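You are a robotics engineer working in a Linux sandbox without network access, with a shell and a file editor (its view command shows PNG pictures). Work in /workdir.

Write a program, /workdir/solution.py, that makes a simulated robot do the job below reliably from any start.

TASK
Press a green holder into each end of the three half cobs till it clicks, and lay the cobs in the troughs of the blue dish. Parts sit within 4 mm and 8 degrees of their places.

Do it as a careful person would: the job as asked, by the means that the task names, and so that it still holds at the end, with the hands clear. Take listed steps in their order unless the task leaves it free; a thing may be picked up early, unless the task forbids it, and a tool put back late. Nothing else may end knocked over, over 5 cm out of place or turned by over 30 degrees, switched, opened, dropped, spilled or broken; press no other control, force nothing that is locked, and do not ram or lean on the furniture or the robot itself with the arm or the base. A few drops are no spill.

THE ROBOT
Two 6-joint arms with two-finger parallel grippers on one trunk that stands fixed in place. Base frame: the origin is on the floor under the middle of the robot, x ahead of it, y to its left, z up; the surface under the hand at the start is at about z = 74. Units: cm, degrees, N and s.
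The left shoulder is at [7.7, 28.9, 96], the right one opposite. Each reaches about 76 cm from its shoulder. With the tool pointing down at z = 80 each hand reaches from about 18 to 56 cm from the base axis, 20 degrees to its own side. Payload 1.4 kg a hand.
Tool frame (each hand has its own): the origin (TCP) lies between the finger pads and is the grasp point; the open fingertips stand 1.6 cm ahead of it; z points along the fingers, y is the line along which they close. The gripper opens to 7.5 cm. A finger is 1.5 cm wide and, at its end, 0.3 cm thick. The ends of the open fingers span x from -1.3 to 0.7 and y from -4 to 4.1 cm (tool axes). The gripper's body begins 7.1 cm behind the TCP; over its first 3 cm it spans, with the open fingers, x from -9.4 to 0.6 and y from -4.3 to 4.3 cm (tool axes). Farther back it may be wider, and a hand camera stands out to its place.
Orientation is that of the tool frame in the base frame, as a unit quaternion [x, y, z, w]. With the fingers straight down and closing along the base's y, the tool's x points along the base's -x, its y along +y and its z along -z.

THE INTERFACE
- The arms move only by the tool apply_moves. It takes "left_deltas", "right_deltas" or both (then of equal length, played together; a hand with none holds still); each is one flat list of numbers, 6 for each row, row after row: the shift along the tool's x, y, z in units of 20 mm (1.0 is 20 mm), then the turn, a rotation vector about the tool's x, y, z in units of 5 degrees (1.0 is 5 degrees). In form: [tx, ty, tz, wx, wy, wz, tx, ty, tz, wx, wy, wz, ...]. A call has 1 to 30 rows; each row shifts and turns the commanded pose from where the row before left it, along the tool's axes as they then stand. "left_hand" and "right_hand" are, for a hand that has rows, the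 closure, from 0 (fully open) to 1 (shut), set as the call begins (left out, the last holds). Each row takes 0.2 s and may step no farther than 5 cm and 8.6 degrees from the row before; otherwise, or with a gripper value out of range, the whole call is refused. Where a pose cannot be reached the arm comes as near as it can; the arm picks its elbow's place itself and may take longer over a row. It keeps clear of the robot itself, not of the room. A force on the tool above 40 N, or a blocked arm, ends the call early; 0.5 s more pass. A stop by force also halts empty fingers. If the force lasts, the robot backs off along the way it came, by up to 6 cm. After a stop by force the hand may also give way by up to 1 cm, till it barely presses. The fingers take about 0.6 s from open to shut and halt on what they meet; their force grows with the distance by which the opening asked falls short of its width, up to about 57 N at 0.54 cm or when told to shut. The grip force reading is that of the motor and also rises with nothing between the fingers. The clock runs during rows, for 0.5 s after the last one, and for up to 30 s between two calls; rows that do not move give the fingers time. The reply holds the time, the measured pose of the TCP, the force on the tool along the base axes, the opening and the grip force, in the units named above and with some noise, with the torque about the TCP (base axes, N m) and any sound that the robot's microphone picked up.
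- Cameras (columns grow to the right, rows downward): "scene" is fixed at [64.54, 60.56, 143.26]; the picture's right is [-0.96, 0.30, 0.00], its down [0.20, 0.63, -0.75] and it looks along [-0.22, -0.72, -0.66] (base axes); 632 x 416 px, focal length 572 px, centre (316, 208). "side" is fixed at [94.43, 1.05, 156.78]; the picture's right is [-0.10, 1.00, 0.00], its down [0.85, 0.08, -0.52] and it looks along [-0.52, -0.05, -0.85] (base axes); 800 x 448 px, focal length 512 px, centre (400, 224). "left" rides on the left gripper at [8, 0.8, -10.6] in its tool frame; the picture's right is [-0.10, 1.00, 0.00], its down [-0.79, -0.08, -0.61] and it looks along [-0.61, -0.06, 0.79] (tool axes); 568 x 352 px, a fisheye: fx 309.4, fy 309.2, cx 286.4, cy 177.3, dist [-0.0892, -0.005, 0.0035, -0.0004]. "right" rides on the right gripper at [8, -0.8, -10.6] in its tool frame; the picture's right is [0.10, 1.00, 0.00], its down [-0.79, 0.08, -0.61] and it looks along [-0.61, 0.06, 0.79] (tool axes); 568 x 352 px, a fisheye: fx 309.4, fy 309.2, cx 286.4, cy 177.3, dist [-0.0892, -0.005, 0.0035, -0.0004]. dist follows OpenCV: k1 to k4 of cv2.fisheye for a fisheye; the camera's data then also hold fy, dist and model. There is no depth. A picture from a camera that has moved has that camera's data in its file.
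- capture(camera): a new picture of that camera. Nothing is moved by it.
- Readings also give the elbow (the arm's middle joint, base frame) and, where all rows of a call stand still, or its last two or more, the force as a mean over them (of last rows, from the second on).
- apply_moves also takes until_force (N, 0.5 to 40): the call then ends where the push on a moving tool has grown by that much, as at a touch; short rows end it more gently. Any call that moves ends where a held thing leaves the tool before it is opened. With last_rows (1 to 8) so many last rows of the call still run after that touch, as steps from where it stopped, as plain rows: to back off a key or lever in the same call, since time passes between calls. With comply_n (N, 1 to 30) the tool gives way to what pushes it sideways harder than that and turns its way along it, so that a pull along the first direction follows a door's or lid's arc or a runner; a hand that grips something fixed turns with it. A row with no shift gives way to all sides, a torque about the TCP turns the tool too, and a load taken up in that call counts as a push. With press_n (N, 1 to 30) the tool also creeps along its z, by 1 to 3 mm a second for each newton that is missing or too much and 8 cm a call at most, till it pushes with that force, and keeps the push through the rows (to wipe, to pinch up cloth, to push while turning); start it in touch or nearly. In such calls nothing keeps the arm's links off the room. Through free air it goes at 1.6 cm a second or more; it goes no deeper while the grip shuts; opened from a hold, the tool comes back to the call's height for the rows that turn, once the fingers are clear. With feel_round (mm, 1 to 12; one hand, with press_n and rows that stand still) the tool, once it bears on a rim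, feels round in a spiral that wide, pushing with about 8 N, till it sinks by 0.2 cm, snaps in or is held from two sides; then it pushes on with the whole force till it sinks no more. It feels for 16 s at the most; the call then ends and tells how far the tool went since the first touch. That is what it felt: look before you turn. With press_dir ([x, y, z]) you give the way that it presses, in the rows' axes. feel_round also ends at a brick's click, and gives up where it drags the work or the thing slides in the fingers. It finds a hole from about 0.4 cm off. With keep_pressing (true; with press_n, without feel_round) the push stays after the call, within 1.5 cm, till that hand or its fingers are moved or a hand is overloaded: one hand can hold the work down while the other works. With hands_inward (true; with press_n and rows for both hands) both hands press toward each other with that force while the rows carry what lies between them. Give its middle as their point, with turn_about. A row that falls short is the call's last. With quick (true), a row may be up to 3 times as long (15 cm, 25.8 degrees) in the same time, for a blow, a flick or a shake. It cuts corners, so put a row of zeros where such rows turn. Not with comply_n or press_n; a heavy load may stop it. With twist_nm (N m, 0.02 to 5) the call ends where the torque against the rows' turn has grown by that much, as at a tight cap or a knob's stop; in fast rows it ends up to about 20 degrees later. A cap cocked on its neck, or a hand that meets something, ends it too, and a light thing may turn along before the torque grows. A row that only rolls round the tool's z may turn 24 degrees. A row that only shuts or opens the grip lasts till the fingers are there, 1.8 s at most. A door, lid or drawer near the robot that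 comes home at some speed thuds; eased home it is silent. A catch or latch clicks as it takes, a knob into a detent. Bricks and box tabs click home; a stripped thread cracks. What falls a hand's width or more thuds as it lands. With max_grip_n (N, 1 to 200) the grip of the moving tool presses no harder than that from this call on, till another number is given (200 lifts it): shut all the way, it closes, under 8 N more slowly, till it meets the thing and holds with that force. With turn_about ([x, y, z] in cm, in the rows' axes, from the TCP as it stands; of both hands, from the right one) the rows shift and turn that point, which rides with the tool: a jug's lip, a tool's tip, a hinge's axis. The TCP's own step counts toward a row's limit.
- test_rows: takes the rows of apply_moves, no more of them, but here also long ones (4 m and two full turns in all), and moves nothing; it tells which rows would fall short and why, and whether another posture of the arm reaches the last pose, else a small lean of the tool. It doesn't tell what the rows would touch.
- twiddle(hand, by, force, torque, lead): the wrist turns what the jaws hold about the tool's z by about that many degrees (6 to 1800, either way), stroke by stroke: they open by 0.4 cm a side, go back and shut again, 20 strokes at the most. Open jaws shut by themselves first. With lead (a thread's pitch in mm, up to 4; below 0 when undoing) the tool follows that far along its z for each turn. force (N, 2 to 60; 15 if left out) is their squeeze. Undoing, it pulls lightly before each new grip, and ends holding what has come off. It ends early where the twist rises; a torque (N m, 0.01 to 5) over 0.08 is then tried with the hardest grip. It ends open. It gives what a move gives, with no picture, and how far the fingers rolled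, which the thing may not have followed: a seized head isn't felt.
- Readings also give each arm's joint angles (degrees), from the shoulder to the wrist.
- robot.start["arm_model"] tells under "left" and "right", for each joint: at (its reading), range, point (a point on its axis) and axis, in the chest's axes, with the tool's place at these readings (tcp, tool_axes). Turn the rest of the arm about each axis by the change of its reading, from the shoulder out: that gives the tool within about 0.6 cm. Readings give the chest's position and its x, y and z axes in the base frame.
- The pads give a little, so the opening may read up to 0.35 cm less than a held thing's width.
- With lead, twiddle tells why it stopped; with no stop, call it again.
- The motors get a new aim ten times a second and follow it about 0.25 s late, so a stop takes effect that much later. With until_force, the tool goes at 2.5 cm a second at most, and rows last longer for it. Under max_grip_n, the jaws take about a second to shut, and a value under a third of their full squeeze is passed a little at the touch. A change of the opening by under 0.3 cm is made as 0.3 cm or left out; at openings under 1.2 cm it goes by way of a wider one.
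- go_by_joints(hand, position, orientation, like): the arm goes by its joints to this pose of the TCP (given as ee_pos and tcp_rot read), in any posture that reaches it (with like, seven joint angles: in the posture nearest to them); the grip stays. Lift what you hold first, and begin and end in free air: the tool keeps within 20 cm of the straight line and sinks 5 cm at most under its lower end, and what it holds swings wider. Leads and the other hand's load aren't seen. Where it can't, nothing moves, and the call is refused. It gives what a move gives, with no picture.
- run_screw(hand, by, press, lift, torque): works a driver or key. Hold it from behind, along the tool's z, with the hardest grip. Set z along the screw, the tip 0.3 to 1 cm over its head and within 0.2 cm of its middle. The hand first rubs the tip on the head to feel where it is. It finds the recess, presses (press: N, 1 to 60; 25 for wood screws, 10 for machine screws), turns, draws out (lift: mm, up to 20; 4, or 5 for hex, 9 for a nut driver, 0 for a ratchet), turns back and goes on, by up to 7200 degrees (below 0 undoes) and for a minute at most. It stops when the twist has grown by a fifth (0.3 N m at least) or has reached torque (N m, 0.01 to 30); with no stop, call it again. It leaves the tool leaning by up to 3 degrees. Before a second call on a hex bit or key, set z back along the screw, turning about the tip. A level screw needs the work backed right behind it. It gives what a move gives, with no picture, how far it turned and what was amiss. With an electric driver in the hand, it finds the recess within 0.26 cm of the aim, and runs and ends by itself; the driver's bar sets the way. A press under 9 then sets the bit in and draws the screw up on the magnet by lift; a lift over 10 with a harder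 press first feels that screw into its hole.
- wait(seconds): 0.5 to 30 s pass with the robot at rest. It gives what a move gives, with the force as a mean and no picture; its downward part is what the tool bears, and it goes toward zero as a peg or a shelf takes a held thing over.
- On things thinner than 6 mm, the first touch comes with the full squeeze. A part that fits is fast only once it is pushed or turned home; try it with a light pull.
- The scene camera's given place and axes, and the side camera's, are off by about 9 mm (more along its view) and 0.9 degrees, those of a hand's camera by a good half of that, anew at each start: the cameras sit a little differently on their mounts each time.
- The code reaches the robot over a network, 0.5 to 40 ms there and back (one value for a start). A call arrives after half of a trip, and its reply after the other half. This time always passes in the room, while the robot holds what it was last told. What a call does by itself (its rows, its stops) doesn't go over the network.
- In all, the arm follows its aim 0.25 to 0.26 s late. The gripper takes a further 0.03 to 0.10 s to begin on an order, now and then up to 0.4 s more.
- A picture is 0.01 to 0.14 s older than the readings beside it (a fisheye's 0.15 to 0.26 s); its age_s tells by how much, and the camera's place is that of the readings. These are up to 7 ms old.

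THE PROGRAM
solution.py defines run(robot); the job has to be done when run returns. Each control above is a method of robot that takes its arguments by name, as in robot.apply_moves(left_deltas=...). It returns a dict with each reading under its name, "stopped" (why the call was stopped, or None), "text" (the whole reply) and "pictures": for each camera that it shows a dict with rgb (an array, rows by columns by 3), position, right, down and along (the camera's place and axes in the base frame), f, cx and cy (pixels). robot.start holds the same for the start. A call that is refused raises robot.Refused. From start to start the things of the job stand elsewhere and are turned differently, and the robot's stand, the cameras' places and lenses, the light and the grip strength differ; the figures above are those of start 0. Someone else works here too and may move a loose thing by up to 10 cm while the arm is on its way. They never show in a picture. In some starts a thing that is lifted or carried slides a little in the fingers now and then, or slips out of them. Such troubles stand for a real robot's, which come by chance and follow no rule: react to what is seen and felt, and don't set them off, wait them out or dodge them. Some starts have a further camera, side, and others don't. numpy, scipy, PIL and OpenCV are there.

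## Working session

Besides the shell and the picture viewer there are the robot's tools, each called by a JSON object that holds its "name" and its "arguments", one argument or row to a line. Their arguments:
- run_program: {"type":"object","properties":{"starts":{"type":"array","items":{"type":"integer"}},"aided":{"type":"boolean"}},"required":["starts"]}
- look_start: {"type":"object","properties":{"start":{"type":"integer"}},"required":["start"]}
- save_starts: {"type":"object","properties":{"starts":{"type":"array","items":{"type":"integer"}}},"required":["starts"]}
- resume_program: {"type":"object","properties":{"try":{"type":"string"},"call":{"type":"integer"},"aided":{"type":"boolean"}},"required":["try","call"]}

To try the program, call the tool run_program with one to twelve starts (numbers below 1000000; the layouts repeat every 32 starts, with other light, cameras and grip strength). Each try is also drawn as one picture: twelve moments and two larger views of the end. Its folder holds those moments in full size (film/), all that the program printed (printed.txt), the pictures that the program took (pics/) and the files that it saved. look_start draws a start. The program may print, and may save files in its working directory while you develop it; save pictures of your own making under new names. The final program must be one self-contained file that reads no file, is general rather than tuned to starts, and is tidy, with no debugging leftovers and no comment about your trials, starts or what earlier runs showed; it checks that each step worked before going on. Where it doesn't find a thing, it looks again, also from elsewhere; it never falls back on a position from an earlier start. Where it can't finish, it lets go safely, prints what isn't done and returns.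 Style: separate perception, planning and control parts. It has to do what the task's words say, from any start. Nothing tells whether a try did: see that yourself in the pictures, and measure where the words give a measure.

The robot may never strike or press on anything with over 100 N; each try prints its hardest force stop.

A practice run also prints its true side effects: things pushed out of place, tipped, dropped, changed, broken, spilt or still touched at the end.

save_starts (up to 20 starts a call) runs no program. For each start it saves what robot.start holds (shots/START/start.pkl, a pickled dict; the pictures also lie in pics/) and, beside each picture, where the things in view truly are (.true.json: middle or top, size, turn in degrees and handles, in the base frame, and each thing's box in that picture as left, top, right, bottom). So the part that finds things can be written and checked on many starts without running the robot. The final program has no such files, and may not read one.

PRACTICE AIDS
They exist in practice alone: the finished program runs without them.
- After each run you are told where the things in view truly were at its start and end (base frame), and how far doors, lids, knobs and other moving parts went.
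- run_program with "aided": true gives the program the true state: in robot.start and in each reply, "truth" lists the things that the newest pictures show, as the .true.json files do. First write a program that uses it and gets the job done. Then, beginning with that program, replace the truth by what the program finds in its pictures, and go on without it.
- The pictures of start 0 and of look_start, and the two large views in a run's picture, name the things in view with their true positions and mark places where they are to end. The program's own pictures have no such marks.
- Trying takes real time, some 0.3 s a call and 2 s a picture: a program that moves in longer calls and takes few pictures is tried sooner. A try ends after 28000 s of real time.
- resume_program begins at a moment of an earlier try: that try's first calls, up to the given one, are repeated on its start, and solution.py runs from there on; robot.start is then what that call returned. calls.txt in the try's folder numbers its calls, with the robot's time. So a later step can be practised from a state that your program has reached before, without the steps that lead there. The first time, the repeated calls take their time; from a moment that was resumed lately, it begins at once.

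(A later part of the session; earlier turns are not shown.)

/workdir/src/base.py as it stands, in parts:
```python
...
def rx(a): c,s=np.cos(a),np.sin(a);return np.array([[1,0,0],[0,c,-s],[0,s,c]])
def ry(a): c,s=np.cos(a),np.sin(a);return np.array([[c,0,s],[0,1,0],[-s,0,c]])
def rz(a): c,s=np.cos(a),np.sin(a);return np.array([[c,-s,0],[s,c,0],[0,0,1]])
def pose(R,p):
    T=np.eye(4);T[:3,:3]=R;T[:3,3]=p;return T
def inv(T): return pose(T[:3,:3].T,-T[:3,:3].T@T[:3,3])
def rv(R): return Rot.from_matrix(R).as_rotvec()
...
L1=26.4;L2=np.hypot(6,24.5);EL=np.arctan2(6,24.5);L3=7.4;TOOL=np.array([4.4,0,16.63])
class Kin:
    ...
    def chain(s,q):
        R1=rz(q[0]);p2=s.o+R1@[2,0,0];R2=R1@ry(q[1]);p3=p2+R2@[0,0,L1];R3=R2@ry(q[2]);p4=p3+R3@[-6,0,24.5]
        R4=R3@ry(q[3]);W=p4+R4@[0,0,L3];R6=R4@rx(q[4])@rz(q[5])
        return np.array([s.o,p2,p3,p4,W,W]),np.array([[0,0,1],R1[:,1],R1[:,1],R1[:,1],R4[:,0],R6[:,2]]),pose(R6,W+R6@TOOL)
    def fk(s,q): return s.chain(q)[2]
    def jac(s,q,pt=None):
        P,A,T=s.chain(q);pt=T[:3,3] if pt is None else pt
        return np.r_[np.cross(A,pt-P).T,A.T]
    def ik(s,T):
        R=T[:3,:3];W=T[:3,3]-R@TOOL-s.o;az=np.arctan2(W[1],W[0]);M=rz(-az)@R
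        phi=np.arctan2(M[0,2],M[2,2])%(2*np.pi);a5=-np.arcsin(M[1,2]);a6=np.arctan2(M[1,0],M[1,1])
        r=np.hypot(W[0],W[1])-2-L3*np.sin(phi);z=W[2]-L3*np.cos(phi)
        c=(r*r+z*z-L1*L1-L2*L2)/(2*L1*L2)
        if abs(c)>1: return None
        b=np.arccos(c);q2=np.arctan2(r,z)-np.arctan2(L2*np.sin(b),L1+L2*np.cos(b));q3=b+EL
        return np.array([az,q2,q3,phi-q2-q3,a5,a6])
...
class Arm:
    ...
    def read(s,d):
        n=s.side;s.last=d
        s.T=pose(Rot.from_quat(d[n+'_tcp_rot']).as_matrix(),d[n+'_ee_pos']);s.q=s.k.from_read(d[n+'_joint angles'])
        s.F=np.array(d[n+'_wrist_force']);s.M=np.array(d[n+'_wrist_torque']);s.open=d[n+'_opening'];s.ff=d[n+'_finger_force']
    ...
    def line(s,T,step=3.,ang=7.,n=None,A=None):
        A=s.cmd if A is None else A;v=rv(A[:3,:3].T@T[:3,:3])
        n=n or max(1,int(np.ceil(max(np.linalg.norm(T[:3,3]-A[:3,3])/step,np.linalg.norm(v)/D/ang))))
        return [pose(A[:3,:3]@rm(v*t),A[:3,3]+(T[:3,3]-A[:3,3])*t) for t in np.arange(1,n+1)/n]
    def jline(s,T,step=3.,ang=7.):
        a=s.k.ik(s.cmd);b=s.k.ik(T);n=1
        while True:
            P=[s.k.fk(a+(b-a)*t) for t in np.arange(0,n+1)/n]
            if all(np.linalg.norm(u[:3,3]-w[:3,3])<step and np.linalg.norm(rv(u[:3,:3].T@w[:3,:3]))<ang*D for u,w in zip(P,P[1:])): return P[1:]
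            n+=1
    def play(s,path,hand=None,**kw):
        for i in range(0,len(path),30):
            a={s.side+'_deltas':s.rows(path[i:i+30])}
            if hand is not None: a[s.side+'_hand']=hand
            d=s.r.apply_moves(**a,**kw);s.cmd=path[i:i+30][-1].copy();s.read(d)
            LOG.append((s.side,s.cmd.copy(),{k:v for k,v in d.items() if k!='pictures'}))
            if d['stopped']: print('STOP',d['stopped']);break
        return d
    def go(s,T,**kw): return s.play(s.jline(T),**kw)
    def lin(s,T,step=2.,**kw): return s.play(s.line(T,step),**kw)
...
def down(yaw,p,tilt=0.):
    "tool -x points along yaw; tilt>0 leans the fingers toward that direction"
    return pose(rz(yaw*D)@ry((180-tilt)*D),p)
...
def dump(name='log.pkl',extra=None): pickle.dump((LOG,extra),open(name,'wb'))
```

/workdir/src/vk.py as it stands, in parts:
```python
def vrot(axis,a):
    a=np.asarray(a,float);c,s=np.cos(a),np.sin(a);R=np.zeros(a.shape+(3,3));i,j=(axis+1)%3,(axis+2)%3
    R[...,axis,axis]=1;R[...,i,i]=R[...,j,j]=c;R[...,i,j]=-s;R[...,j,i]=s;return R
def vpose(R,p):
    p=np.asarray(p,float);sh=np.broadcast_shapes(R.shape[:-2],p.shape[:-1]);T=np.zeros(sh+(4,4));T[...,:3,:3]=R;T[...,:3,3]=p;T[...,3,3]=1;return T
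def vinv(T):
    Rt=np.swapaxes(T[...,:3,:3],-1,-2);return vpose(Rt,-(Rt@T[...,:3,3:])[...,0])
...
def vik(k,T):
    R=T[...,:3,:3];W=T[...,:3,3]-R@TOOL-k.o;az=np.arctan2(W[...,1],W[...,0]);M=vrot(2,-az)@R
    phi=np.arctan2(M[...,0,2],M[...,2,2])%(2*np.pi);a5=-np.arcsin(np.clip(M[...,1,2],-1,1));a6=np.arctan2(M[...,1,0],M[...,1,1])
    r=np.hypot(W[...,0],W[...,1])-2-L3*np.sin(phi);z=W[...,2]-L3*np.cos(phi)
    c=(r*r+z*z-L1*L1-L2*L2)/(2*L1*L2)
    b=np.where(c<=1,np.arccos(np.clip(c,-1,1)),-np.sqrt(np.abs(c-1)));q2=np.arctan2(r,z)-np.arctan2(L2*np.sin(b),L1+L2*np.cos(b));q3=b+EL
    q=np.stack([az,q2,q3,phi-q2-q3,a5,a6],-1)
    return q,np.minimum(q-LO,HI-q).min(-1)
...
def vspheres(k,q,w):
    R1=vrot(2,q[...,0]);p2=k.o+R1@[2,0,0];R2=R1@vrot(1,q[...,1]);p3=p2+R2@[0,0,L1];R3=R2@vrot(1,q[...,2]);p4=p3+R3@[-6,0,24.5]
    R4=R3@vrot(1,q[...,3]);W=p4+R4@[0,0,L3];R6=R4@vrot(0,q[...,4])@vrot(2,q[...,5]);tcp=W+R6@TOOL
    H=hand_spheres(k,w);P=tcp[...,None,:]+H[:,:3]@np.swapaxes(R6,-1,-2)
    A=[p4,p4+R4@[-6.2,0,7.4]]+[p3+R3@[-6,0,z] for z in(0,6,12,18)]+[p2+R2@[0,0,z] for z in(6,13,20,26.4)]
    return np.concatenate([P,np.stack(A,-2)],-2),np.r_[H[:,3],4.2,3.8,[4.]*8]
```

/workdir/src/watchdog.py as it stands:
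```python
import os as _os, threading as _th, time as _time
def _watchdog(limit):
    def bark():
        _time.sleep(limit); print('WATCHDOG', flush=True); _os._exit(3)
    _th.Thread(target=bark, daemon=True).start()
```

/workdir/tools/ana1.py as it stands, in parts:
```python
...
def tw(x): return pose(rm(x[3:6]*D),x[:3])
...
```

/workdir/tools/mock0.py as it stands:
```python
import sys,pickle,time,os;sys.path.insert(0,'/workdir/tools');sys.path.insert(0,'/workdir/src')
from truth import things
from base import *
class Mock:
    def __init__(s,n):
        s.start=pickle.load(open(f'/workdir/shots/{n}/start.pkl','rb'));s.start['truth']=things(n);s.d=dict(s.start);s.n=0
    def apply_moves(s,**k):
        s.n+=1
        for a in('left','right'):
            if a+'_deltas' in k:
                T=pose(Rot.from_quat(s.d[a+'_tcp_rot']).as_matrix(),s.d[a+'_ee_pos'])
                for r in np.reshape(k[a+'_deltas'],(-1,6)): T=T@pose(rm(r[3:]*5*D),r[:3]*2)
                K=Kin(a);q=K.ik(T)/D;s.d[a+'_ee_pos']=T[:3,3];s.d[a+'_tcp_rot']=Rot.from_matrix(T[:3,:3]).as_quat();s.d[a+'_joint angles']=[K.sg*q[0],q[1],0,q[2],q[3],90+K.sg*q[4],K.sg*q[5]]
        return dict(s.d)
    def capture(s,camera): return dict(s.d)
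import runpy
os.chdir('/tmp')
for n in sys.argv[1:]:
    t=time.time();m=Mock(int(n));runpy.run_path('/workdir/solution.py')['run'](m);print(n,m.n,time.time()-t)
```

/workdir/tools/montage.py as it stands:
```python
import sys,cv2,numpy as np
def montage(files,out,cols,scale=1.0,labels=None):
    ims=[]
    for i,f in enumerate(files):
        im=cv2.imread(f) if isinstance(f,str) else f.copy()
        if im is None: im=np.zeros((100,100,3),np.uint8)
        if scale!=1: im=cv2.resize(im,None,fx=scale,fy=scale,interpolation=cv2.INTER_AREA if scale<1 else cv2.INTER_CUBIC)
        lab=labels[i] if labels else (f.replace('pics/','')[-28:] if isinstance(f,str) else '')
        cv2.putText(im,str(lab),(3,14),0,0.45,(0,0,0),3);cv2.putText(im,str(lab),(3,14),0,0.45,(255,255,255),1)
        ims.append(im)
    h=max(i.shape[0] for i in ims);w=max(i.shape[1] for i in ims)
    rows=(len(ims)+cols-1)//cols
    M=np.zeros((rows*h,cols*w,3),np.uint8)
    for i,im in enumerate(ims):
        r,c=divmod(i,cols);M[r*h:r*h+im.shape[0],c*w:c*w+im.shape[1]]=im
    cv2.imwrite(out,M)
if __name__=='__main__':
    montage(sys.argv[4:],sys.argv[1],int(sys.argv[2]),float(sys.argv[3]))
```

```bash
cd /workdir; cat > tools/ana3.py <<'E'
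from ana1 import *
def mount(sg):
    R=np.array([[.098*sg,.995,0],[-.787,.077*sg,-.612],[-.61,.06*sg,.79]]).T;u,_,v=np.linalg.svd(R);return pose(u@v,[7.95,-.78*sg,-10.6])
def grav(k,q):
    P,A,T=k.chain(q);t=np.zeros(6)
    for m,c,n in((1.0,(P[1]+P[2])/2,2),(1.2,(P[2]+P[3])/2,3),(.4,P[4],4),(.8,T[:3,3]+T[:3,:3]@[-3.5,0,-10],6)):
        t[:n]+=(np.cross(c-P[:n],[0,0,-9.81*m])*A[:n]).sum(1)/100
    return t
def load():
    out=[]
    for run in('011_start7','011_start21','011_start14'):
        th,res=pickle.load(open(f'out/{run}.fit2','rb'))
        for s in('left','right'):
            R=[r for r in res if r[0]==s]
            if R:
                k=Kin(s);q=np.array([r[3] for r in R]);qc=np.array([k.ik(r[4]) for r in R])
                M=[inv(k.fk(r[3]))@r[5] for r in R];M=pose(Rot.from_matrix([m[:3,:3] for m in M]).mean().as_matrix(),np.mean([m[:3,3] for m in M],0))
                q=np.array([k.ik(r[5]@inv(M)) for r in R])
                out.append((run,k,R,q,qc,M))
    return out
if __name__=='__main__':
  for run,k,R,q,qc,M in load():
    tau=np.array([grav(k,a) for a in q]);dirn=np.sign(np.diff(qc,axis=0,prepend=qc[:1]));print(run,k.sg,M[:3,3],rv(M[:3,:3]).round(4).tolist())
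    Ls=[np.linalg.cholesky(np.linalg.inv(np.linalg.inv(r[2])*2+np.diag([.02]*3+[.03]*3)**2)).T for r in R]
    def errs(x,feats):
        dq=x[6:12]+sum(f*x[12+6*i:18+6*i] for i,f in enumerate(feats))+0*q
        E=[inv(r[1])@k.fk(a+d*D)@M@tw(x[:6]) for r,a,d in zip(R,q,dq)]
        return np.array([np.r_[e[:3,3],rv(e[:3,:3])/D] for e in E])
    for name,feats in(('off',[]),('grav',[tau]),('dir',[dirn]),('scale',[q]),('sgn',[np.tanh(tau*5)]),('g+dir',[tau,dirn]),('g+scale',[tau,q]),('g+sin',[tau,np.sin(q),np.cos(q)])):
        f=lambda x:np.r_[np.concatenate([L@e for L,e in zip(Ls,errs(x,feats))]),x[:6]/.4,x[6:]/4]
        r=least_squares(f,np.zeros(12+6*len(feats)),loss='soft_l1',f_scale=2,max_nfev=15);e=errs(r.x,feats)
        print('  %-8s chi %.2f'%(name,np.sqrt(np.mean(r.fun**2))),1.48*np.median(abs(e),0),'m',r.x[:6],'off',r.x[6:12],'|',r.x[12:24])
E
time timeout 550 python3 tools/ana3.py
```

```text
011_start7 -1 [  7.96   0.79 -10.6 ] [-0.4962, -0.5477, 1.6032]
  off      chi 5.47 [0.27 0.25 0.14 0.18 0.21 0.18] m [-0.23 -0.14  0.8  -0.1   0.15  0.22] off [ 0.38  1.39 -2.16  3.52 -0.69  3.29] | []
  grav     chi 4.07 [0.2  0.22 0.14 0.3  0.23 0.17] m [-0.18 -0.22  0.85 -0.16  0.22  0.26] off [ 0.34  1.77 -0.96  3.18 -0.66  3.24] | [-0.   -0.04 -0.32  1.47 -0.6   0.35]
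  dir      chi 4.32 [0.19 0.21 0.1  0.2  0.2  0.1 ] m [-0.15 -0.1   0.67 -0.19  0.11  0.17] off [ 0.38  1.7  -2.32  3.41 -0.62  3.36] | [-0.19 -0.05  0.07 -0.07  0.06  0.07]
  scale    chi 3.77 [0.18 0.2  0.12 0.24 0.26 0.18] m [-0.06 -0.12  0.72 -0.12 -0.11  0.48] off [ 0.09  2.04 -2.33  4.55 -0.7   2.89] | [-0.4  -0.64 -0.21 -1.01  0.14  0.08]
  sgn      chi 4.84 [0.25 0.24 0.16 0.22 0.22 0.13] m [-0.22 -0.19  0.9  -0.15  0.16  0.23] off [ 0.37  0.65 -1.11  3.21 -0.67  3.27] | [-0.    0.65 -1.11  0.58 -0.19 -0.03]
  g+dir    chi 3.34 [0.15 0.2  0.12 0.27 0.22 0.14] m [-0.11 -0.1   0.7  -0.2   0.17  0.2 ] off [ 0.35  2.17 -1.56  3.07 -0.62  3.33] | [-0.   -0.06 -0.19  1.15 -0.42 -0.58 -0.2   0.01  0.03 -0.03  0.03  0.07]
  g+scale  chi 3.54 [0.16 0.19 0.12 0.27 0.29 0.16] m [-0.07 -0.12  0.71 -0.18  0.02  0.37] off [ 0.07  1.96 -2.2   3.73 -0.68  3.07] | [ 0.    0.01 -0.09  0.72 -1.09  1.33 -0.44 -0.53 -0.04 -0.37 -0.32  0.12]
  g+sin    chi 3.38 [0.17 0.22 0.13 0.24 0.25 0.19] m [ 0.18 -0.09  0.69 -0.13 -0.83  1.39] off [ 0.15  0.66 -0.32  1.72 -0.13  1.76] | [ 0.    0.07 -0.32  1.15 -0.2  -0.01 -0.44 -0.53 -0.62  0.98  0.22  0.11]
011_start7 1 [  7.97  -0.75 -10.64] [-0.5338, -0.4848, 1.4169]
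  off      chi 2.53 [0.1  0.09 0.06 0.15 0.19 0.13] m [ 0.1   0.03  0.3  -0.42  0.03 -0.01] off [-0.95  0.16  0.39 -0.25 -2.04 -0.51] | []
  grav     chi 2.25 [0.08 0.09 0.07 0.16 0.18 0.11] m [ 0.09 -0.04  0.37 -0.41  0.04 -0.  ] off [-0.95 -0.36  0.58 -0.29 -2.04 -0.5 ] | [-0.    0.04 -0.04  0.46  0.19  1.06]
  dir      chi 2.28 [0.1  0.08 0.06 0.13 0.13 0.17] m [ 0.1   0.04  0.27 -0.45  0.05  0.  ] off [-0.97  0.23  0.34 -0.26 -2.04 -0.52] | [-0.07 -0.02  0.03  0.06 -0.03 -0.03]
  scale    chi 2.33 [0.08 0.1  0.07 0.16 0.18 0.16] m [ 0.1  -0.01  0.31 -0.46  0.04 -0.  ] off [-0.87  0.05  0.42 -0.03 -2.04 -0.51] | [-0.12  0.15 -0.03 -0.19 -0.07 -0.05]
  sgn      chi 2.41 [0.11 0.08 0.07 0.14 0.16 0.14] m [ 0.1   0.03  0.27 -0.46  0.02 -0.02] off [-0.94  0.12  0.17 -0.33 -2.04 -0.5 ] | [ 0.    0.12  0.17  0.1  -0.06  0.29]
  g+dir    chi 1.95 [0.08 0.1  0.07 0.14 0.18 0.14] m [ 0.08 -0.    0.34 -0.41  0.08  0.03] off [-0.94 -0.52  0.92 -0.39 -2.01 -0.5 ] | [-0.    0.07 -0.1   0.51  0.08 -0.34 -0.07 -0.03  0.06  0.08 -0.04 -0.03]
  g+scale  chi 2.13 [0.09 0.11 0.06 0.14 0.19 0.12] m [ 0.08 -0.02  0.33 -0.41  0.04  0.  ] off [-0.85 -1.95  0.74 -0.74 -2.04 -0.51] | [-0.    0.33 -0.18  0.67  0.45 -1.3  -0.14 -1.4   0.34  0.37  0.09 -0.06]
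  g+sin    chi 2.02 [0.09 0.11 0.05 0.15 0.17 0.13] m [ 0.08 -0.02  0.34 -0.43  0.03 -0.01] off [-0.57 -2.08  0.04  1.23 -2.4  -0.49] | [-0.    0.21  0.06  0.35  0.26  0.15 -0.33 -0.29  0.09 -0.92 -0.03 -0.04]
011_start21 -1 [  7.97   0.79 -10.6 ] [-0.4968, -0.5471, 1.6016]
  off      chi 3.24 [0.17 0.17 0.12 0.16 0.19 0.18] m [-0.23  0.06  1.06 -0.58  0.18  0.2 ] off [-0.29  0.55 -0.73  1.09 -1.83 -0.29] | []
  grav     chi 2.64 [0.14 0.13 0.13 0.2  0.19 0.23] m [-0.19 -0.02  1.14 -0.63  0.2   0.21] off [-0.27  0.44 -0.3   0.92 -1.79 -0.26] | [-0.    0.01 -0.13  0.94 -0.22  0.53]
  dir      chi 2.62 [0.12 0.18 0.09 0.23 0.25 0.17] m [-0.19  0.13  0.93 -0.6   0.19  0.2 ] off [-0.27  0.85 -0.87  0.97 -1.77 -0.24] | [-0.14 -0.04  0.01 -0.05  0.    0.05]
  scale    chi 2.49 [0.11 0.14 0.09 0.22 0.26 0.23] m [-0.18  0.11  0.97 -0.62  0.19  0.2 ] off [-0.64  0.94 -0.79  1.51 -1.79 -0.24] | [-0.6  -0.26 -0.13 -0.46 -0.01  0.07]
  sgn      chi 2.83 [0.14 0.17 0.12 0.23 0.18 0.18] m [-0.21  0.04  1.09 -0.62  0.19  0.21] off [-0.25  0.27 -0.37  0.69 -1.79 -0.26] | [-0.    0.27 -0.37  0.49 -0.09  0.05]
  g+dir    chi 2.23 [0.13 0.16 0.08 0.24 0.25 0.18] m [-0.17  0.08  1.01 -0.62  0.2   0.2 ] off [-0.28  0.71 -0.55  0.8  -1.76 -0.23] | [ 0.    0.01 -0.08  0.79 -0.07 -0.72 -0.14 -0.04 -0.01 -0.01 -0.02  0.02]
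  g+scale  chi 2.34 [0.1  0.14 0.11 0.21 0.2  0.2 ] m [-0.17  0.08  1.01 -0.64  0.19  0.19] off [-0.62  0.14 -0.92  0.95 -1.79 -0.23] | [-0.    0.12 -0.08  0.59 -0.34  0.83 -0.56 -0.7   0.16  0.04 -0.2   0.09]
  g+sin    chi 2.28 [0.11 0.16 0.11 0.21 0.22 0.21] m [-0.17  0.1   0.99 -0.65  0.19  0.2 ] off [-1.77 -0.94  0.24  0.75 -1.72 -0.27] | [ 0.    0.24 -0.17  0.65 -0.55 -0.82 -1.37 -1.4  -0.5   0.18 -0.36  0.04]
011_start21 1 [  7.98  -0.8  -10.63] [-0.534, -0.4837, 1.4153]
  off      chi 4.00 [0.22 0.19 0.12 0.19 0.26 0.22] m [ 0.21 -0.3  -0.25  0.06  0.07 -0.01] off [-1.39  1.14 -1.55  2.86 -1.77 -0.58] | []
  grav     chi 3.64 [0.18 0.23 0.1  0.19 0.21 0.15] m [ 0.19 -0.29 -0.3   0.02  0.1   0.02] off [-1.38  1.43 -0.52  2.62 -1.76 -0.56] | [-0.   -0.02 -0.23  0.65 -0.37  0.59]
  dir      chi 3.41 [0.21 0.19 0.08 0.19 0.15 0.19] m [ 0.22 -0.27 -0.31 -0.01  0.12  0.03] off [-1.38  1.25 -1.52  2.72 -1.7  -0.58] | [-0.12 -0.    0.05 -0.01  0.02 -0.07]
  scale    chi 3.45 [0.18 0.19 0.08 0.17 0.19 0.24] m [ 0.2  -0.28 -0.37 -0.08  0.12  0.03] off [-1.15  1.56 -1.69  3.12 -1.74 -0.57] | [-0.37 -0.23 -0.05 -0.3  -0.   -0.09]
  sgn      chi 3.69 [0.21 0.21 0.07 0.21 0.19 0.16] m [ 0.19 -0.28 -0.29  0.03  0.08  0.01] off [-1.38  0.61 -0.77  2.47 -1.77 -0.55] | [-0.    0.61 -0.77  0.39 -0.13  0.09]
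  g+dir    chi 3.11 [0.18 0.19 0.09 0.16 0.15 0.18] m [ 0.19 -0.25 -0.36  0.01  0.24 -0.09] off [-1.43  1.63 -0.32  2.4  -1.75 -0.44] | [ 0.   -0.04 -0.27  0.91 -0.05 -1.02 -0.13  0.02  0.02  0.07  0.01 -0.08]
  g+scale  chi 3.17 [0.17 0.17 0.07 0.19 0.25 0.21] m [ 0.19 -0.19 -0.43 -0.05  0.09  0.02] off [-0.99  0.5  -0.1   2.15 -1.76 -0.58] | [ 0.    0.19 -0.36  0.8  -0.63 -8.77 -0.64 -1.25  0.16  0.2  -0.39 -0.22]
  g+sin    chi 3.09 [0.19 0.21 0.07 0.2  0.22 0.25] m [ 0.17 -0.22 -0.39 -0.08  0.09  0.02] off [-0.05  0.2  -0.55  1.75 -1.83 -0.63] | [ 0.    0.08 -0.29  0.88 -1.01 -9.4  -1.25 -0.15  0.37  0.65 -0.65 -0.32]
011_start14 -1 [  7.9    0.77 -10.53] [-0.497, -0.5467, 1.6007]
  off      chi 5.14 [0.3  0.27 0.27 0.3  0.32 0.17] m [ 0.17  0.8  -2.1   0.05 -0.19 -0.21] off [-0.13 -1.3   3.08 -4.7  -0.83 -0.94] | []
  grav     chi 4.33 [0.4  0.3  0.21 0.48 0.62 0.37] m [ 0.07  0.75 -2.12 -0.01  0.08 -0.57] off [-0.14 -1.67  1.15 -3.81 -0.85 -0.51] | [ 0.    0.13  0.25 -0.71  0.57  0.14]
  dir      chi 4.64 [0.28 0.22 0.24 0.38 0.33 0.26] m [ 0.17  0.87 -2.19  0.05 -0.13 -0.16] off [-0.1  -1.21  3.22 -4.94 -0.8  -0.95] | [-0.08  0.08 -0.02  0.2   0.06 -0.02]
  scale    chi 3.54 [0.25 0.18 0.14 0.33 0.4  0.21] m [ 0.18  0.72 -1.93  0.19 -0.24 -0.25] off [-0.24 -2.18  3.49 -4.82 -0.88 -1.  ] | [ 0.45  1.12 -0.11  0.32 -0.15 -0.07]
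  sgn      chi 4.76 [0.32 0.25 0.26 0.36 0.34 0.23] m [ 0.17  0.78 -2.1   0.04 -0.21 -0.22] off [-0.16 -0.64  1.49 -4.48 -0.86 -0.98] | [ 0.   -0.64  1.49 -0.21  0.11  0.49]
  g+dir    chi 3.62 [0.24 0.25 0.17 0.46 0.37 0.19] m [ 0.18  0.76 -1.98  0.17 -0.19 -0.21] off [-0.15 -3.17  2.56 -4.48 -0.85 -1.  ] | [-0.    0.22  0.14 -0.07  1.06 -0.61 -0.05 -0.01  0.05  0.13  0.03 -0.04]
  g+scale  chi 3.15 [0.23 0.22 0.1  0.34 0.38 0.23] m [ 0.19  0.62 -1.88  0.26 -0.26 -0.27] off [-0.25 -2.77  2.85 -5.4  -0.87 -0.96] | [ 0.    0.04  0.    0.58  2.25  6.02  0.61  1.43  0.3   0.91  0.89 -0.05]
  g+sin    chi 3.58 [0.24 0.25 0.16 0.36 0.43 0.15] m [ 0.1   0.63 -1.78  0.19  0.02 -0.63] off [-0.27 -1.09  0.97 -2.51 -0.5  -0.53] | [-0.    0.01  0.38 -0.35  0.22  0.16  0.43  1.09  0.63 -1.29 -0.33 -0.11]
real	0m28.006s
user	0m27.:00s
sys	0m0.074s
```

```bash
cd /workdir; cat > tools/ana4.py <<'E'
from ana3 import *
def fk2(k,q,g):
    T=pose(np.eye(3),k.o)@tw(g[:6])@pose(rz(q[0]),[0,0,0])@pose(ry(q[1]),[2+g[6],g[7],0])@pose(ry(q[2]),[0,0,L1+g[8]])@pose(ry(q[3]),[-6,0,24.5+g[9]])@pose(rx(q[4])@rz(q[5]),[0,0,L3+g[10]])
    return T@pose(np.eye(3),TOOL+[0,0,g[11]])
for run,k,R,q,qc,M in load():
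    tau=np.array([grav(k,a) for a in q]);dirn=np.sign(np.diff(qc,axis=0,prepend=qc[:1]));print(run,k.sg)
    Ls=[np.linalg.cholesky(np.linalg.inv(np.linalg.inv(r[2])*2+np.diag([.02]*3+[.03]*3)**2)).T for r in R]
    def errs(x,feats,gm):
        dq=x[6:12]+sum(f*x[24+6*i:30+6*i] for i,f in enumerate(feats))+0*q
        E=[inv(r[1])@fk2(k,a+d*D,x[12:24]*gm)@M@tw(x[:6]) for r,a,d in zip(R,q,dq)]
        return np.array([np.r_[e[:3,3],rv(e[:3,:3])/D] for e in E])
    z=np.zeros(12)
    for name,feats,gm in(('baseT',[],np.r_[1,1,1,z[3:]]),('base6',[],np.r_[[1]*6,z[6:]]),('links',[],np.r_[z[:6],[1]*6]),('all',[],z+1),('all+g',[tau],z+1),('all+g+d',[tau,dirn],z+1)):
        f=lambda x:np.r_[np.concatenate([L@e for L,e in zip(Ls,errs(x,feats,gm))]),x[:6]/.3,x[6:]/2]
        r=least_squares(f,np.zeros(24+6*len(feats)),loss='soft_l1',f_scale=2,max_nfev=10);e=errs(r.x,feats,gm)
        print('  %-8s chi %.2f'%(name,np.sqrt(np.mean(r.fun**2))),1.48*np.median(abs(e),0),'m',r.x[:3],'off',r.x[6:12],'g',r.x[12:24][gm>0],'|',r.x[24:])
E
time timeout 550 python3 tools/ana4.py
```

```text
011_start7 -1
  baseT    chi 3.21 [0.16 0.17 0.1  0.27 0.25 0.2 ] m [-0.11  0.17  0.23] off [ 0.03  0.1   0.26  2.61 -0.62  2.94] g [ 1.1  -0.27 -0.28] | []
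  base6    chi 1.98 [0.08 0.06 0.09 0.13 0.22 0.16] m [-0.01  0.21  0.22] off [-0.16  0.15  0.37  2.58 -0.22  2.41] g [ 1.23 -0.14 -0.32  0.6  -0.56 -0.16] | []
  links    chi 4.09 [0.17 0.11 0.17 0.11 0.17 0.17] m [ 0.15 -0.07  0.57] off [ 0.23  0.54  0.49  1.84 -0.7   1.69] g [ 0.81  0.09  0.02  0.01 -0.97  0.55] | []
  all      chi 2.32 [0.09 0.06 0.1  0.1  0.19 0.14] m [0.22 0.19 0.29] off [-0.19  0.41  0.71  1.67 -0.22  1.26] g [ 1.28 -0.22  0.17  0.79 -0.36 -0.19 -0.06  0.03 -0.13 -0.16 -0.2   0.13] | []
  all+g    chi 1.67 [0.06 0.05 0.09 0.12 0.18 0.12] m [0.2  0.24 0.23] off [-0.16  0.08  0.2   1.95 -0.18  1.31] g [ 1.36 -0.27  0.18  0.62 -0.63 -0.16 -0.26  0.04 -0.03 -0.06  0.29  0.05] | [-0.    0.03  0.09  0.56  0.52  0.1 ]
  all+g+d  chi 1.74 [0.17 0.15 0.14 0.27 0.26 0.11] m [0.18 0.25 0.23] off [-0.14  0.15  0.19  1.96 -0.19  1.37] g [ 1.28 -0.25  0.28  0.53 -0.75 -0.14 -0.02 -0.   -0.02 -0.06  0.2   0.04] | [ 0.    0.06  0.12  0.43  0.59  0.04 -0.1  -0.05 -0.03  0.02 -0.02 -0.04]
011_start7 1
  baseT    chi 2.32 [0.11 0.11 0.07 0.17 0.17 0.14] m [0.1  0.06 0.27] off [-0.7   0.03  0.32 -0.04 -2.07 -0.25] g [ 0.2  -0.17 -0.16] | []
  base6    chi 1.89 [0.07 0.09 0.06 0.15 0.1  0.12] m [0.06 0.13 0.19] off [-0.29  0.87  0.09 -0.02 -2.33 -0.04] g [ 0.19 -0.27 -0.25  0.02 -0.79 -0.29] | []
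  links    chi 2.31 [0.1  0.08 0.06 0.16 0.18 0.14] m [0.1  0.16 0.13] off [-0.83  0.71 -0.24 -0.19 -2.02 -0.4 ] g [-0.49 -0.09  0.06  0.29 -0.19  0.24] | []
  all      chi 1.79 [0.08 0.08 0.05 0.12 0.1  0.1 ] m [0.06 0.17 0.14] off [-0.31  0.8  -0.45  0.21 -2.33 -0.06] g [ 0.34 -0.08 -0.5  -0.21 -0.55 -0.3  -0.49 -0.03  0.1   0.11 -0.15  0.03] | []
  all+g    chi 1.53 [0.06 0.06 0.05 0.11 0.12 0.08] m [0.07 0.18 0.12] off [-0.31  0.05  0.4  -0.18 -2.27 -0.11] g [ 0.16 -0.19 -0.03  0.11 -0.86 -0.3  -0.16 -0.04  0.01  0.15  0.14  0.26] | [-0.    0.06 -0.01  0.6   0.7   0.74]
  all+g+d  chi 3.21 [0.11 0.12 0.12 0.25 0.23 0.16] m [0.05 0.13 0.26] off [-0.15 -0.05 -0.02 -0.06 -1.29 -0.02] g [ 0.11 -0.21 -0.02  0.36  0.16 -0.15 -0.12 -0.14 -0.06  0.01 -0.05  0.12] | [-0.    0.08 -0.04  0.02  0.   -0.   -0.07 -0.08  0.15  0.03 -0.04  0.01]
011_start21 -1
  baseT    chi 2.53 [0.09 0.09 0.11 0.17 0.25 0.19] m [-0.2   0.16  0.85] off [-0.22 -0.1   0.55  0.61 -1.78 -0.22] g [ 0.44 -0.33 -0.01] | []
  base6    chi 1.91 [0.07 0.1  0.08 0.15 0.14 0.16] m [-0.14  0.2   0.84] off [-0.21  0.41  0.43  0.62 -1.4  -0.6 ] g [ 0.48 -0.18 -0.07  0.27 -0.71 -0.21] | []
  links    chi 2.64 [0.08 0.11 0.12 0.18 0.23 0.17] m [-0.19  0.54  0.41] off [-0.24  0.49 -0.14  0.69 -1.8  -0.22] g [ 0.17 -0.04 -0.01  0.17 -0.54  0.99] | []
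  all      chi 1.60 [0.08 0.06 0.06 0.11 0.17 0.12] m [-0.14  0.6   0.39] off [-0.21  0.42 -0.14  0.7  -1.39 -0.61] g [ 0.86 -0.54 -0.31  0.53 -0.36 -0.21 -0.6   0.06  0.04 -0.1  -0.14  0.49] | []
  all+g    chi 1.54 [0.05 0.04 0.06 0.12 0.15 0.12] m [-0.19  0.39  0.66] off [-0.2  -0.01  0.1   0.42 -1.4  -0.33] g [ 0.68 -0.44  0.    0.41 -0.52 -0.2  -0.37  0.06 -0.02 -0.02 -0.03  0.3 ] | [-0.    0.03  0.06  0.26  0.24  0.05]
  all+g+d  chi 5.70 [0.27 0.53 0.15 1.01 0.53 0.45] m [-0.06  0.51  0.47] off [ 0.08  0.05  0.01  0.06 -0.49  0.04] g [ 0.21 -0.04  0.02  0.34 -0.19  0.08  0.16  0.13  0.1   0.14  0.04  0.06] | [ 0.    0.05  0.1   0.04  0.01 -0.   -0.12 -0.07 -0.    0.07  0.01  0.  ]
011_start21 1
  baseT    chi 2.19 [0.1  0.12 0.08 0.18 0.22 0.13] m [ 0.24 -0.09 -0.58] off [-0.61  0.33  0.    2.32 -1.76  0.19] g [ 0.96 -0.22 -0.19] | []
  base6    chi 1.87 [0.1  0.1  0.08 0.14 0.15 0.17] m [ 0.2  -0.01 -0.65] off [-0.25  0.68 -0.21  2.57 -2.03  0.39] g [ 0.99 -0.27 -0.46 -0.12 -0.62 -0.25] | []
  links    chi 3.56 [0.15 0.09 0.09 0.15 0.16 0.13] m [ 0.2  -0.32 -0.22] off [-0.94  0.57  0.53  1.47 -1.7  -0.08] g [ 0.36 -0.4  -0.01  0.24 -0.7   0.02] | []
  all      chi 2.06 [0.07 0.09 0.08 0.14 0.14 0.15] m [ 0.19 -0.31 -0.23] off [-0.3   0.82 -0.69  2.73 -1.86  0.24] g [ 0.91 -0.15 -0.79 -0.04 -0.37 -0.3  -0.29 -0.04  0.09  0.18 -0.41 -0.46] | []
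  all+g    chi 1.99 [0.06 0.09 0.06 0.09 0.12 0.11] m [ 0.19 -0.17 -0.36] off [-0.29  0.13  0.12  1.86 -1.95  0.15] g [ 1.07 -0.2   0.16 -0.05 -0.51 -0.29 -0.05  0.05 -0.11 -0.06  0.27 -0.21] | [-0.    0.03  0.1   0.41  0.33  0.09]
  all+g+d  chi 2.64 [0.21 0.05 0.1  0.2  0.15 0.1 ] m [ 0.21 -0.22 -0.32] off [-0.38  0.07  0.12  0.68 -1.54 -0.01] g [ 0.65 -0.21  0.57  0.19  0.01 -0.38  0.12 -0.01 -0.12  0.21 -0.25 -0.12] | [ 0.    0.05  0.28  0.01  0.   -0.01 -0.1  -0.02  0.03  0.08 -0.06 -0.02]
011_start14 -1
  baseT    chi 2.30 [0.13 0.12 0.13 0.2  0.2  0.14] m [ 0.21  0.29 -1.54] off [-0.49  0.01  0.69 -3.85 -0.89 -1.36] g [-1.14  0.11  0.37] | []
  base6    chi 2.18 [0.15 0.11 0.1  0.18 0.2  0.17] m [ 0.04  0.36 -1.56] off [-0.18  0.5   0.6  -3.91 -0.98 -0.67] g [-1.2   0.06  0.33 -0.21 -0.41 -0.18] | []
  links    chi 3.06 [0.13 0.16 0.16 0.22 0.25 0.14] m [ 0.15 -0.49 -0.43] off [-0.34  0.4   0.09 -3.61 -0.84 -1.14] g [-1.    0.18 -0.01 -0.2   0.55 -2.29] | []
  all      chi 1.85 [0.15 0.1  0.06 0.17 0.24 0.14] m [ 0.14 -0.52 -0.44] off [-0.26  0.55 -0.05 -3.59 -0.88 -1.45] g [-1.13  0.06  0.05 -0.13 -0.15 -0.26 -0.21  0.15  0.02 -0.02 -0.21 -1.38] | []
  all+g    chi 2.81 [0.13 0.11 0.1  0.17 0.23 0.14] m [ 0.  -0.1 -1. ] off [-0.18 -0.18 -0.16 -1.61 -0.86 -0.63] g [-1.02  0.05 -0.86 -0.16 -0.22 -0.18 -0.42  0.08  0.12 -0.06  0.01 -0.75] | [-0.    0.04 -0.32  0.6   0.12  0.03]
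  all+g+d  chi 2.42 [0.14 0.11 0.09 0.18 0.26 0.15] m [-0.01 -0.1  -0.98] off [-0.19 -0.19 -0.24 -1.56 -0.83 -0.66] g [-1.06  0.   -0.88 -0.08 -0.26 -0.19 -0.26  0.13  0.07 -0.17 -0.01 -0.74] | [-0.    0.06 -0.33  0.59  0.07  0.01 -0.08 -0.02 -0.   -0.06 -0.01 -0.04]
real	0m22.680s
user	0m23.622s
sys	0m0.045s
```

```bash
cd /workdir; cat > tools/ana5.py <<'E'
from ana3 import *
exec(open('/workdir/src/vk.py').read())
def vfk(k,q,g):
    Z=np.zeros(3);T=pose(np.eye(3),k.o)@tw(g[:6])@vpose(vrot(2,q[:,0]),Z)@vpose(vrot(1,q[:,1]),[2+g[6],g[7],0])@vpose(vrot(1,q[:,2]),[0,0,L1+g[8]])@vpose(vrot(1,q[:,3]),[-6,0,24.5+g[9]])@vpose(vrot(0,q[:,4])@vrot(2,q[:,5]),[0,0,L3+g[10]])
    return T@pose(np.eye(3),TOOL)
blocks=dict(m=(6,.3),off=(6,3),bt=(3,1),br=(3,1),lk=(5,.3),gr=(6,1),dr=(6,.2),d2=(6,2),sh=(1,1),tl=(3,1),sg=(6,.3))
def fit(run,k,R,q,qc,M,use,show=True):
    tau=np.array([grav(k,a) for a in q]);dirn=np.sign(np.diff(qc,axis=0,prepend=qc[:1]));Ci=vinv(np.array([r[1] for r in R]));Jv=np.array([k.jac(a)[:3] for a in q]);T0=vfk(k,q,np.zeros(11))
    Ls=np.array([np.linalg.cholesky(np.linalg.inv(np.linalg.inv(r[2])*2+np.diag([.02]*3+[.03]*3)**2)).T for r in R])
    sig=np.concatenate([[blocks[u][1]]*blocks[u][0] for u in use])
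    def un(x):
        o={u:np.zeros(blocks[u][0]) for u in blocks};i=0
        for u in use: o[u]=x[i:i+blocks[u][0]];i+=blocks[u][0]
        return o
    def errs(x):
        o=un(x);T=vfk(k,q+(o['off']+tau*o['gr']+dirn*o['dr']+np.tanh(tau*5)*o['sg'])*D,np.r_[o['bt'],o['br'],o['lk']]);T[:,:3,3]+=Jv@o['d2']*D+o['sh']*(T[:,:3,3]-T0[:,:3,3])
        E=Ci@T@pose(np.eye(3),o['tl'])@M@tw(o['m']);return np.c_[E[:,:3,3],Rot.from_matrix(E[:,:3,:3]).as_rotvec()/D],T
    f=lambda x:np.r_[(Ls@errs(x)[0][...,None]).ravel(),x/sig];x=np.zeros(len(sig))
    for it in range(8):
        r=f(x);J=np.stack([(f(x+1e-4*d)-r)*1e4 for d in np.eye(len(x))],1);w=1/np.sqrt(1+(r/(2.5 if it>2 else 99))**2)**.5;x=x-np.linalg.lstsq(J*w[:,None],r*w,rcond=None)[0]
    e,T=errs(x);o=un(x);print('  chi %.2f'%np.sqrt(np.mean(r[:-len(x)]**2)),' '.join(u+str(o[u]).replace('  ',' ') for u in use) if show else use)
    return e,T,T0
if __name__=='__main__':
  for d in load():
    print(d[0],d[1].sg)
    for use in('m off bt br','m off sh','m off d2','m off bt br tl gr','m off bt br tl gr dr'): fit(*d,use.split())
E
time timeout 550 python3 tools/ana5.py
```

```text
011_start7 -1
  chi 2.13 m[-0.01 0.21 0.21 -0.12 0.1  0.11] off[-0.29 0.15 0.38 2.57 -0.22 2.43] bt[ 1.24 -0.14 -0.33] br[ 0.61 -0.57 -0.03]
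  chi 5.53 m[-0.17 -0.18 0.77 -0.12 0.16 0.21] off[ 0.5  1.28 -1.9  3.41 -0.69 3.42] sh[-0.22]
  chi 7.82 m[ 0.25 -0.23 0.69 -0.12 0.2  0.13] off[ 0.33 -2.06 -0.65 5.55 -0.7  3.33] d2[ 0.21 2.94 -0.23 -2.95 0.47 -5.4 ]
  chi 1.64 m[-0.  0.01 0.03 -0.03 0.13 0.13] off[-0.28 -0.52 0.8  2.51 -0.22 2.43] bt[ 1.28 -0.2 -0.35] br[ 0.4 -0.9 -0.03] tl[-0.3 -0.06 0.18] gr[-0.  0.08 -0.04 0.5  1.02 1.76]
  chi 1.07 m[-0.  0.01 0.03 -0.07 0.12 0.12] off[-0.27 0.1  0.46 2.54 -0.22 2.47] bt[ 1.13 -0.12 -0.29] br[ 0.31 -1.  -0.03] tl[-0.29 -0.04 0.21] gr[ 0.  0.07 -0.07 0.64 1.06 0.52] dr[-0.11 -0.04 -0.01 0.02 -0.01 -0.02]
011_start7 1
  chi 2.04 m[ 0.07 0.13 0.19 -0.39 0.05 0.02] off[-0.53 0.87 0.1 -0.04 -2.32 -0.04] bt[ 0.19 -0.27 -0.25] br[ 0.02 -0.79 -0.06]
  chi 2.53 m[ 0.08 0.04 0.28 -0.42 0.04 0. ] off[-0.86 0.18 0.22 -0.11 -1.98 -0.43] sh[0.26]
  chi 2.93 m[-0.06 0.05 0.26 -0.4  0.03 0.03] off[-0.85 -1.42 0.22 1.47 -1.99 -0.45] d2[-0.26 1.88 -0.15 -1.19 -0.51 1.86]
  chi 1.67 m[ 0.01 0.  0.03 -0.33 0.05 0.04] off[-0.52 0.29 0.48 -0.02 -2.3 -0.04] bt[ 0.2 -0.26 -0.26] br[ 0.13 -0.95 -0.06] tl[-0.19 0.08 0.24] gr[-0.  0.05 -0.07 0.58 0.79 1.14]
  chi 1.37 m[ 0.01 -0.  0.03 -0.35 0.07 0.05] off[-0.55 0.61 0.2 -0.13 -2.29 -0.07] bt[ 0.09 -0.3 -0.13] br[ 0.12 -0.95 -0.06] tl[-0.2  0.08 0.27] gr[-0.  0.04 -0.05 0.59 0.83 0.18] dr[-0.07 -0.02 0.02 0.03 -0.01 -0.02]
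011_start21 -1
  chi 2.04 m[-0.13 0.2  0.84 -0.57 0.18 0.17] off[-0.39 0.43 0.42 0.62 -1.4 -0.61] bt[ 0.48 -0.18 -0.06] br[ 0.27 -0.72 -0.04]
  chi 3.22 m[-0.22 0.05 1.07 -0.57 0.19 0.21] off[-0.22 0.52 -0.66 1.07 -1.86 -0.23] sh[-0.25]
  chi 4.37 m[-0.13 0.02 1.07 -0.57 0.21 0.2 ] off[-0.17 -2.98 0.86 3.09 -1.83 -0.17] d2[-0.04 3.29 -1.12 -2.06 0.34 -1.37]
  chi 1.62 m[-0.01 0.01 0.08 -0.52 0.21 0.16] off[-0.4 -0.7  1.2  0.53 -1.4 -0.62] bt[ 0.62 -0.29 -0.12] br[ 0.08 -0.99 -0.04] tl[-0.62 -0.19 0.67] gr[ 0.  0.09 -0.04 0.48 1.06 1.91]
  chi 1.26 m[-0.01 0.01 0.08 -0.51 0.21 0.15] off[-0.41 0.07 0.72 0.45 -1.4 -0.58] bt[ 0.47 -0.19 -0.03] br[ 0.04 -1.05 -0.05] tl[-0.62 -0.19 0.64] gr[ 0.  0.06 -0.04 0.54 1.04 0.62] dr[-0.09 -0.03 -0.01 0.01 -0.03 -0.02]
011_start21 1
  chi 2.00 m[ 0.2 -0.01 -0.65 -0.02 0.08 0.01] off[-0.45 0.68 -0.18 2.53 -2.02 0.38] bt[ 0.99 -0.27 -0.43] br[-0.11 -0.6 -0.05]
  chi 4.14 m[ 0.21 -0.31 -0.25 0.05 0.07 -0. ] off[-1.44 1.11 -1.49 2.84 -1.77 -0.63] sh[-0.06]
  chi 3.91 m[ 0.41 -0.32 -0.27 -0.01 0.1 -0.02] off[-0.85 -2.01 -0.63 5.21 -1.68 -0.02] d2[-0.86 2.72 -0.03 -3.24 -0.68 -3.13]
  chi 1.86 m[ 0.02 -0.01 -0.04 0.01 0.06 0.04] off[-0.45 0.38 -0.19 2.5 -1.99 0.34] bt[ 1.  -0.26 -0.39] br[ 0.06 -0.78 -0.05] tl[ 0.39 0.15 -0.31] gr[0.  0.04 0.03 0.36 0.68 1.47]
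  chi 1.39 m[ 0.02 -0.01 -0.04 0.  0.09 0.07] off[-0.5  0.77 -0.4  2.44 -1.97 0.28] bt[ 0.91 -0.28 -0.34] br[ 0.07 -0.82 -0.06] tl[ 0.39 0.16 -0.32] gr[-0.  0.02 0.03 0.37 0.81 -0.03] dr[-0.09 -0.01 -0.  0.01 -0.  -0.05]
011_start14 -1
  chi 2.20 m[ 0.14 0.34 -1.55 0.13 -0.21 -0.22] off[-0.35 0.29 0.43 -3.64 -0.96 -1.16] bt[-1.2  0.08 0.21] br[-0.21 -0.32 -0.04]
  chi 4.95 m[ 0.19 0.84 -2.08 0.08 -0.23 -0.24] off[-0.1 -0.95 3.29 -5.35 -0.88 -0.92] sh[-0.38]
  chi 3.57 m[ 0.22 0.89 -2.09 0.1 -0.15 -0.2 ] off[-0.5 -8.8 -3.9  9.55 -0.72 -1.33] d2[ 0.31  9.34  4.22 -12.37 -0.68 -1.37]
  chi 1.75 m[ 0.01 0.01 -0.11 0.18 -0.23 -0.2 ] off[-0.42 0.16 0.5 -3.53 -0.98 -1.27] bt[-1.28 0.11 0.28] br[-0.12 -0.75 -0.05] tl[ 0.61 0.2 -1.09] gr[-0.  0.05 -0.04 0.63 1.12 1.77]
  chi 1.40 m[ 0.01 0.01 -0.11 0.17 -0.21 -0.18] off[-0.38 0.25 0.42 -3.54 -0.97 -1.25] bt[-1.32 0.1  0.29] br[-0.14 -0.7 -0.04] tl[ 0.61 0.19 -1.11] gr[-0.  0.05 -0.05 0.64 0.99 0.98] dr[-0.1 -0.01 0.01 0.02 0.01 -0.02]
real	0m1.393s
user	0m1.541s
sys	0m0.056s
```

```bash
cd /workdir; cat > src/exp.py <<'E'
def run(robot):
    _watchdog(900)
    A={s:Arm(robot,s) for s in('left','right')};caps=[];rng=np.random.default_rng(1);L,R=A['left'],A['right']
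    park={'left':down(10,[34,34,100]),'right':down(0,[32,-24,100])}
    for s in A: A[s].go(park[s])
    qp={s:A[s].k.ik(park[s]) for s in A};N=200000
    for view,w in(((0,1,0),0),((0,-1,0),1),((1,0,0),.5),((-1,0,0),0),((0,0,-1),0),((0,.8,-.6),0)):
        qR=np.radians(rng.uniform([0,-20,40,-70,-70,-110],[70,70,150,70,70,110],(N,6)))
        k=R.k;R1=vrot(2,qR[:,0]);R2=R1@vrot(1,qR[:,1]);R3=R2@vrot(1,qR[:,2]);R4=R3@vrot(1,qR[:,3]);R6=R4@vrot(0,qR[:,4])@vrot(2,qR[:,5])
        tcp=k.o+R1@[2,0,0]+R2@[0,0,L1]+R3@[-6,0,24.5]+R4@[0,0,L3]+R6@TOOL;v=R6@np.array(view,float);tg=tcp+R6@[-1,0,-2.5]
        a=rng.normal(size=(N,3));x=np.cross(a,v);x/=np.linalg.norm(x,axis=1)[:,None];RL=np.stack([x,np.cross(v,x),v],-1)@ry(17*D)
        TL=vpose(RL,tg-v*23-RL@[8,.8,-10.6]);qL,m=vik(L.k,TL)
        for i in np.argsort(v[:,2])[((m>.15)&(tcp[:,0]>28)&(tcp[:,0]<50)&(tcp[:,2]>84)&(tcp[:,2]<105)&(abs(tcp[:,1])<14))[np.argsort(v[:,2])]][:600]:
            t=np.linspace(0,1,12)[:,None];PL,rL=vspheres(L.k,qp['left']+(qL[i]-qp['left'])*t,7.5);PR,rR=vspheres(R.k,qp['right']+(qR[i]-qp['right'])*t,7.5)
            if min((PL[...,2]-rL).min(),(PR[...,2]-rR).min())<81.5 or min((PL[:,:43,0]-rL[:43]).min(),(PR[:,:43,0]-rR[:43]).min())<19: continue
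            if (np.linalg.norm(PL[:,:,None]-PR[-1],axis=-1)-rL[:,None]-rR).min()>2: break
        else: print('none',view);continue
        print(view,v[i]);TR=vpose(R6[i],tcp[i]);R.play(R.jline(TR)+[TR]*2,hand=w);L.play(L.jline(TL[i])+[TL[i]]*2)
        caps.append((L.last,robot.capture(camera='left')));L.go(park['left']);R.go(park['right'])
    pickle.dump(caps,open('caps.pkl','wb'))
    K=np.array([80,80,80,10,10,10.])
    for name,RR,p in(('q4',rz(-19*D)@ry(122*D)@rz(100*D),[55,13,75.2]),('q5',rz(-19*D)@ry(175*D)@rx(-58*D)@rz(-90*D)@rz(np.pi/2)@rz(0),[50,13,75.2]),('vert',rz(-19*D)@ry(165*D),[54,14,75.5])):
        if name=='q5': RR=rz(-19*D)@ry(175*D)@rx(-55*D)
        T=pose(RR,p);q=L.k.ik(T);up=pose(RR,np.add(p,[0,0,12]));print(name,q/D);L.play(L.jline(up),hand=1.);L.lin(T);c=T
        for F in range(4,42,2):
            J=L.k.jac(q,T[:3,3]+T[:3,:3]@[0,0,1.5])[:3]/100;qc=q+J.T@[0,0,-F]/K;c=L.k.fk(qc)
            d=L.play(L.line(c,n=2)+[c]*2)
            if F%8==0 or d['stopped']: print(F,'dq',(qc-L.q)/D,'dist %.1f'%np.linalg.norm(c[:3,3]-L.T[:3,3]),'moved',L.T[:3,3]-p,'F',L.F,flush=True)
            if d['stopped']: print(d['text'][:300]);L.cmd=L.T.copy();break
        L.lin(T);L.lin(up)
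E
cat src/watchdog.py src/base.py src/vk.py src/exp.py > solution.py; sed -i 's/return dict(s.d)$/s.d["stopped"]=None;return dict(s.d)/' tools/mock0.py; timeout 200 python3 tools/mock0.py 7 | cut -c1-150 | grep -v dist
```

```text
(0, 1, 0) [ 0.03 -0.2  -0.98]
(0, -1, 0) [ 0.01 -0.14 -0.99]
(1, 0, 0) [ 0.03 -0.19 -0.98]
(-1, 0, 0) [-0.05 -0.4  -0.92]
(0, 0, -1) [-0.24 -0.96 -0.12]
(0, 0.8, -0.6) [ 0.13 -0.6  -0.79]
q4 [-25.8   54.63 121.04 -53.49  -5.76  96.38]Traceback (most recent call last):
  File "/workdir/tools/mock0.py", line 19, in <module>
    t=time.time();m=Mock(int(n));runpy.run_path('/workdir/solution.py')['run'](m);print(n,m.n,time.time()-t)
                                 ~~~~~~~~~~~~~~~~~~~~~~~~~~~~~~~~~~~~~~~~~~~~~^^^
  File "/workdir/solution.py", line 133, in run
    T=pose(RR,p);q=L.k.ik(T);up=pose(RR,np.add(p,[0,0,12]));print(name,q/D);L.play(L.jline(up),hand=1.);L.lin(T);c=T
                                                                       ~^~
TypeError: unsupported operand type(s) for /: 'NoneType' and 'float'
```

```bash
cd /workdir; sed -i "s/RR=rz(-19\*D)@ry(175\*D)@rx(-55\*D)/RR=rz(-8*D)@ry(160*D)@rx(50*D);p=[48,13,75.5]/" src/exp.py; cat src/watchdog.py src/base.py src/vk.py src/exp.py > solution.py; timeout 200 python3 tools/mock0.py 7 | cut -c1-150 | grep -v dist | tail -4
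```

```text
q4 [-25.8   54.63 121.04 -53.49  -5.76  96.38]
q5 [-5.74 55.04 91.15 16.39 50.72  3.35]
vert [-18.43  60.88  63.78  40.34   0.15   0.55]
7 96 2.0913424491882324
```

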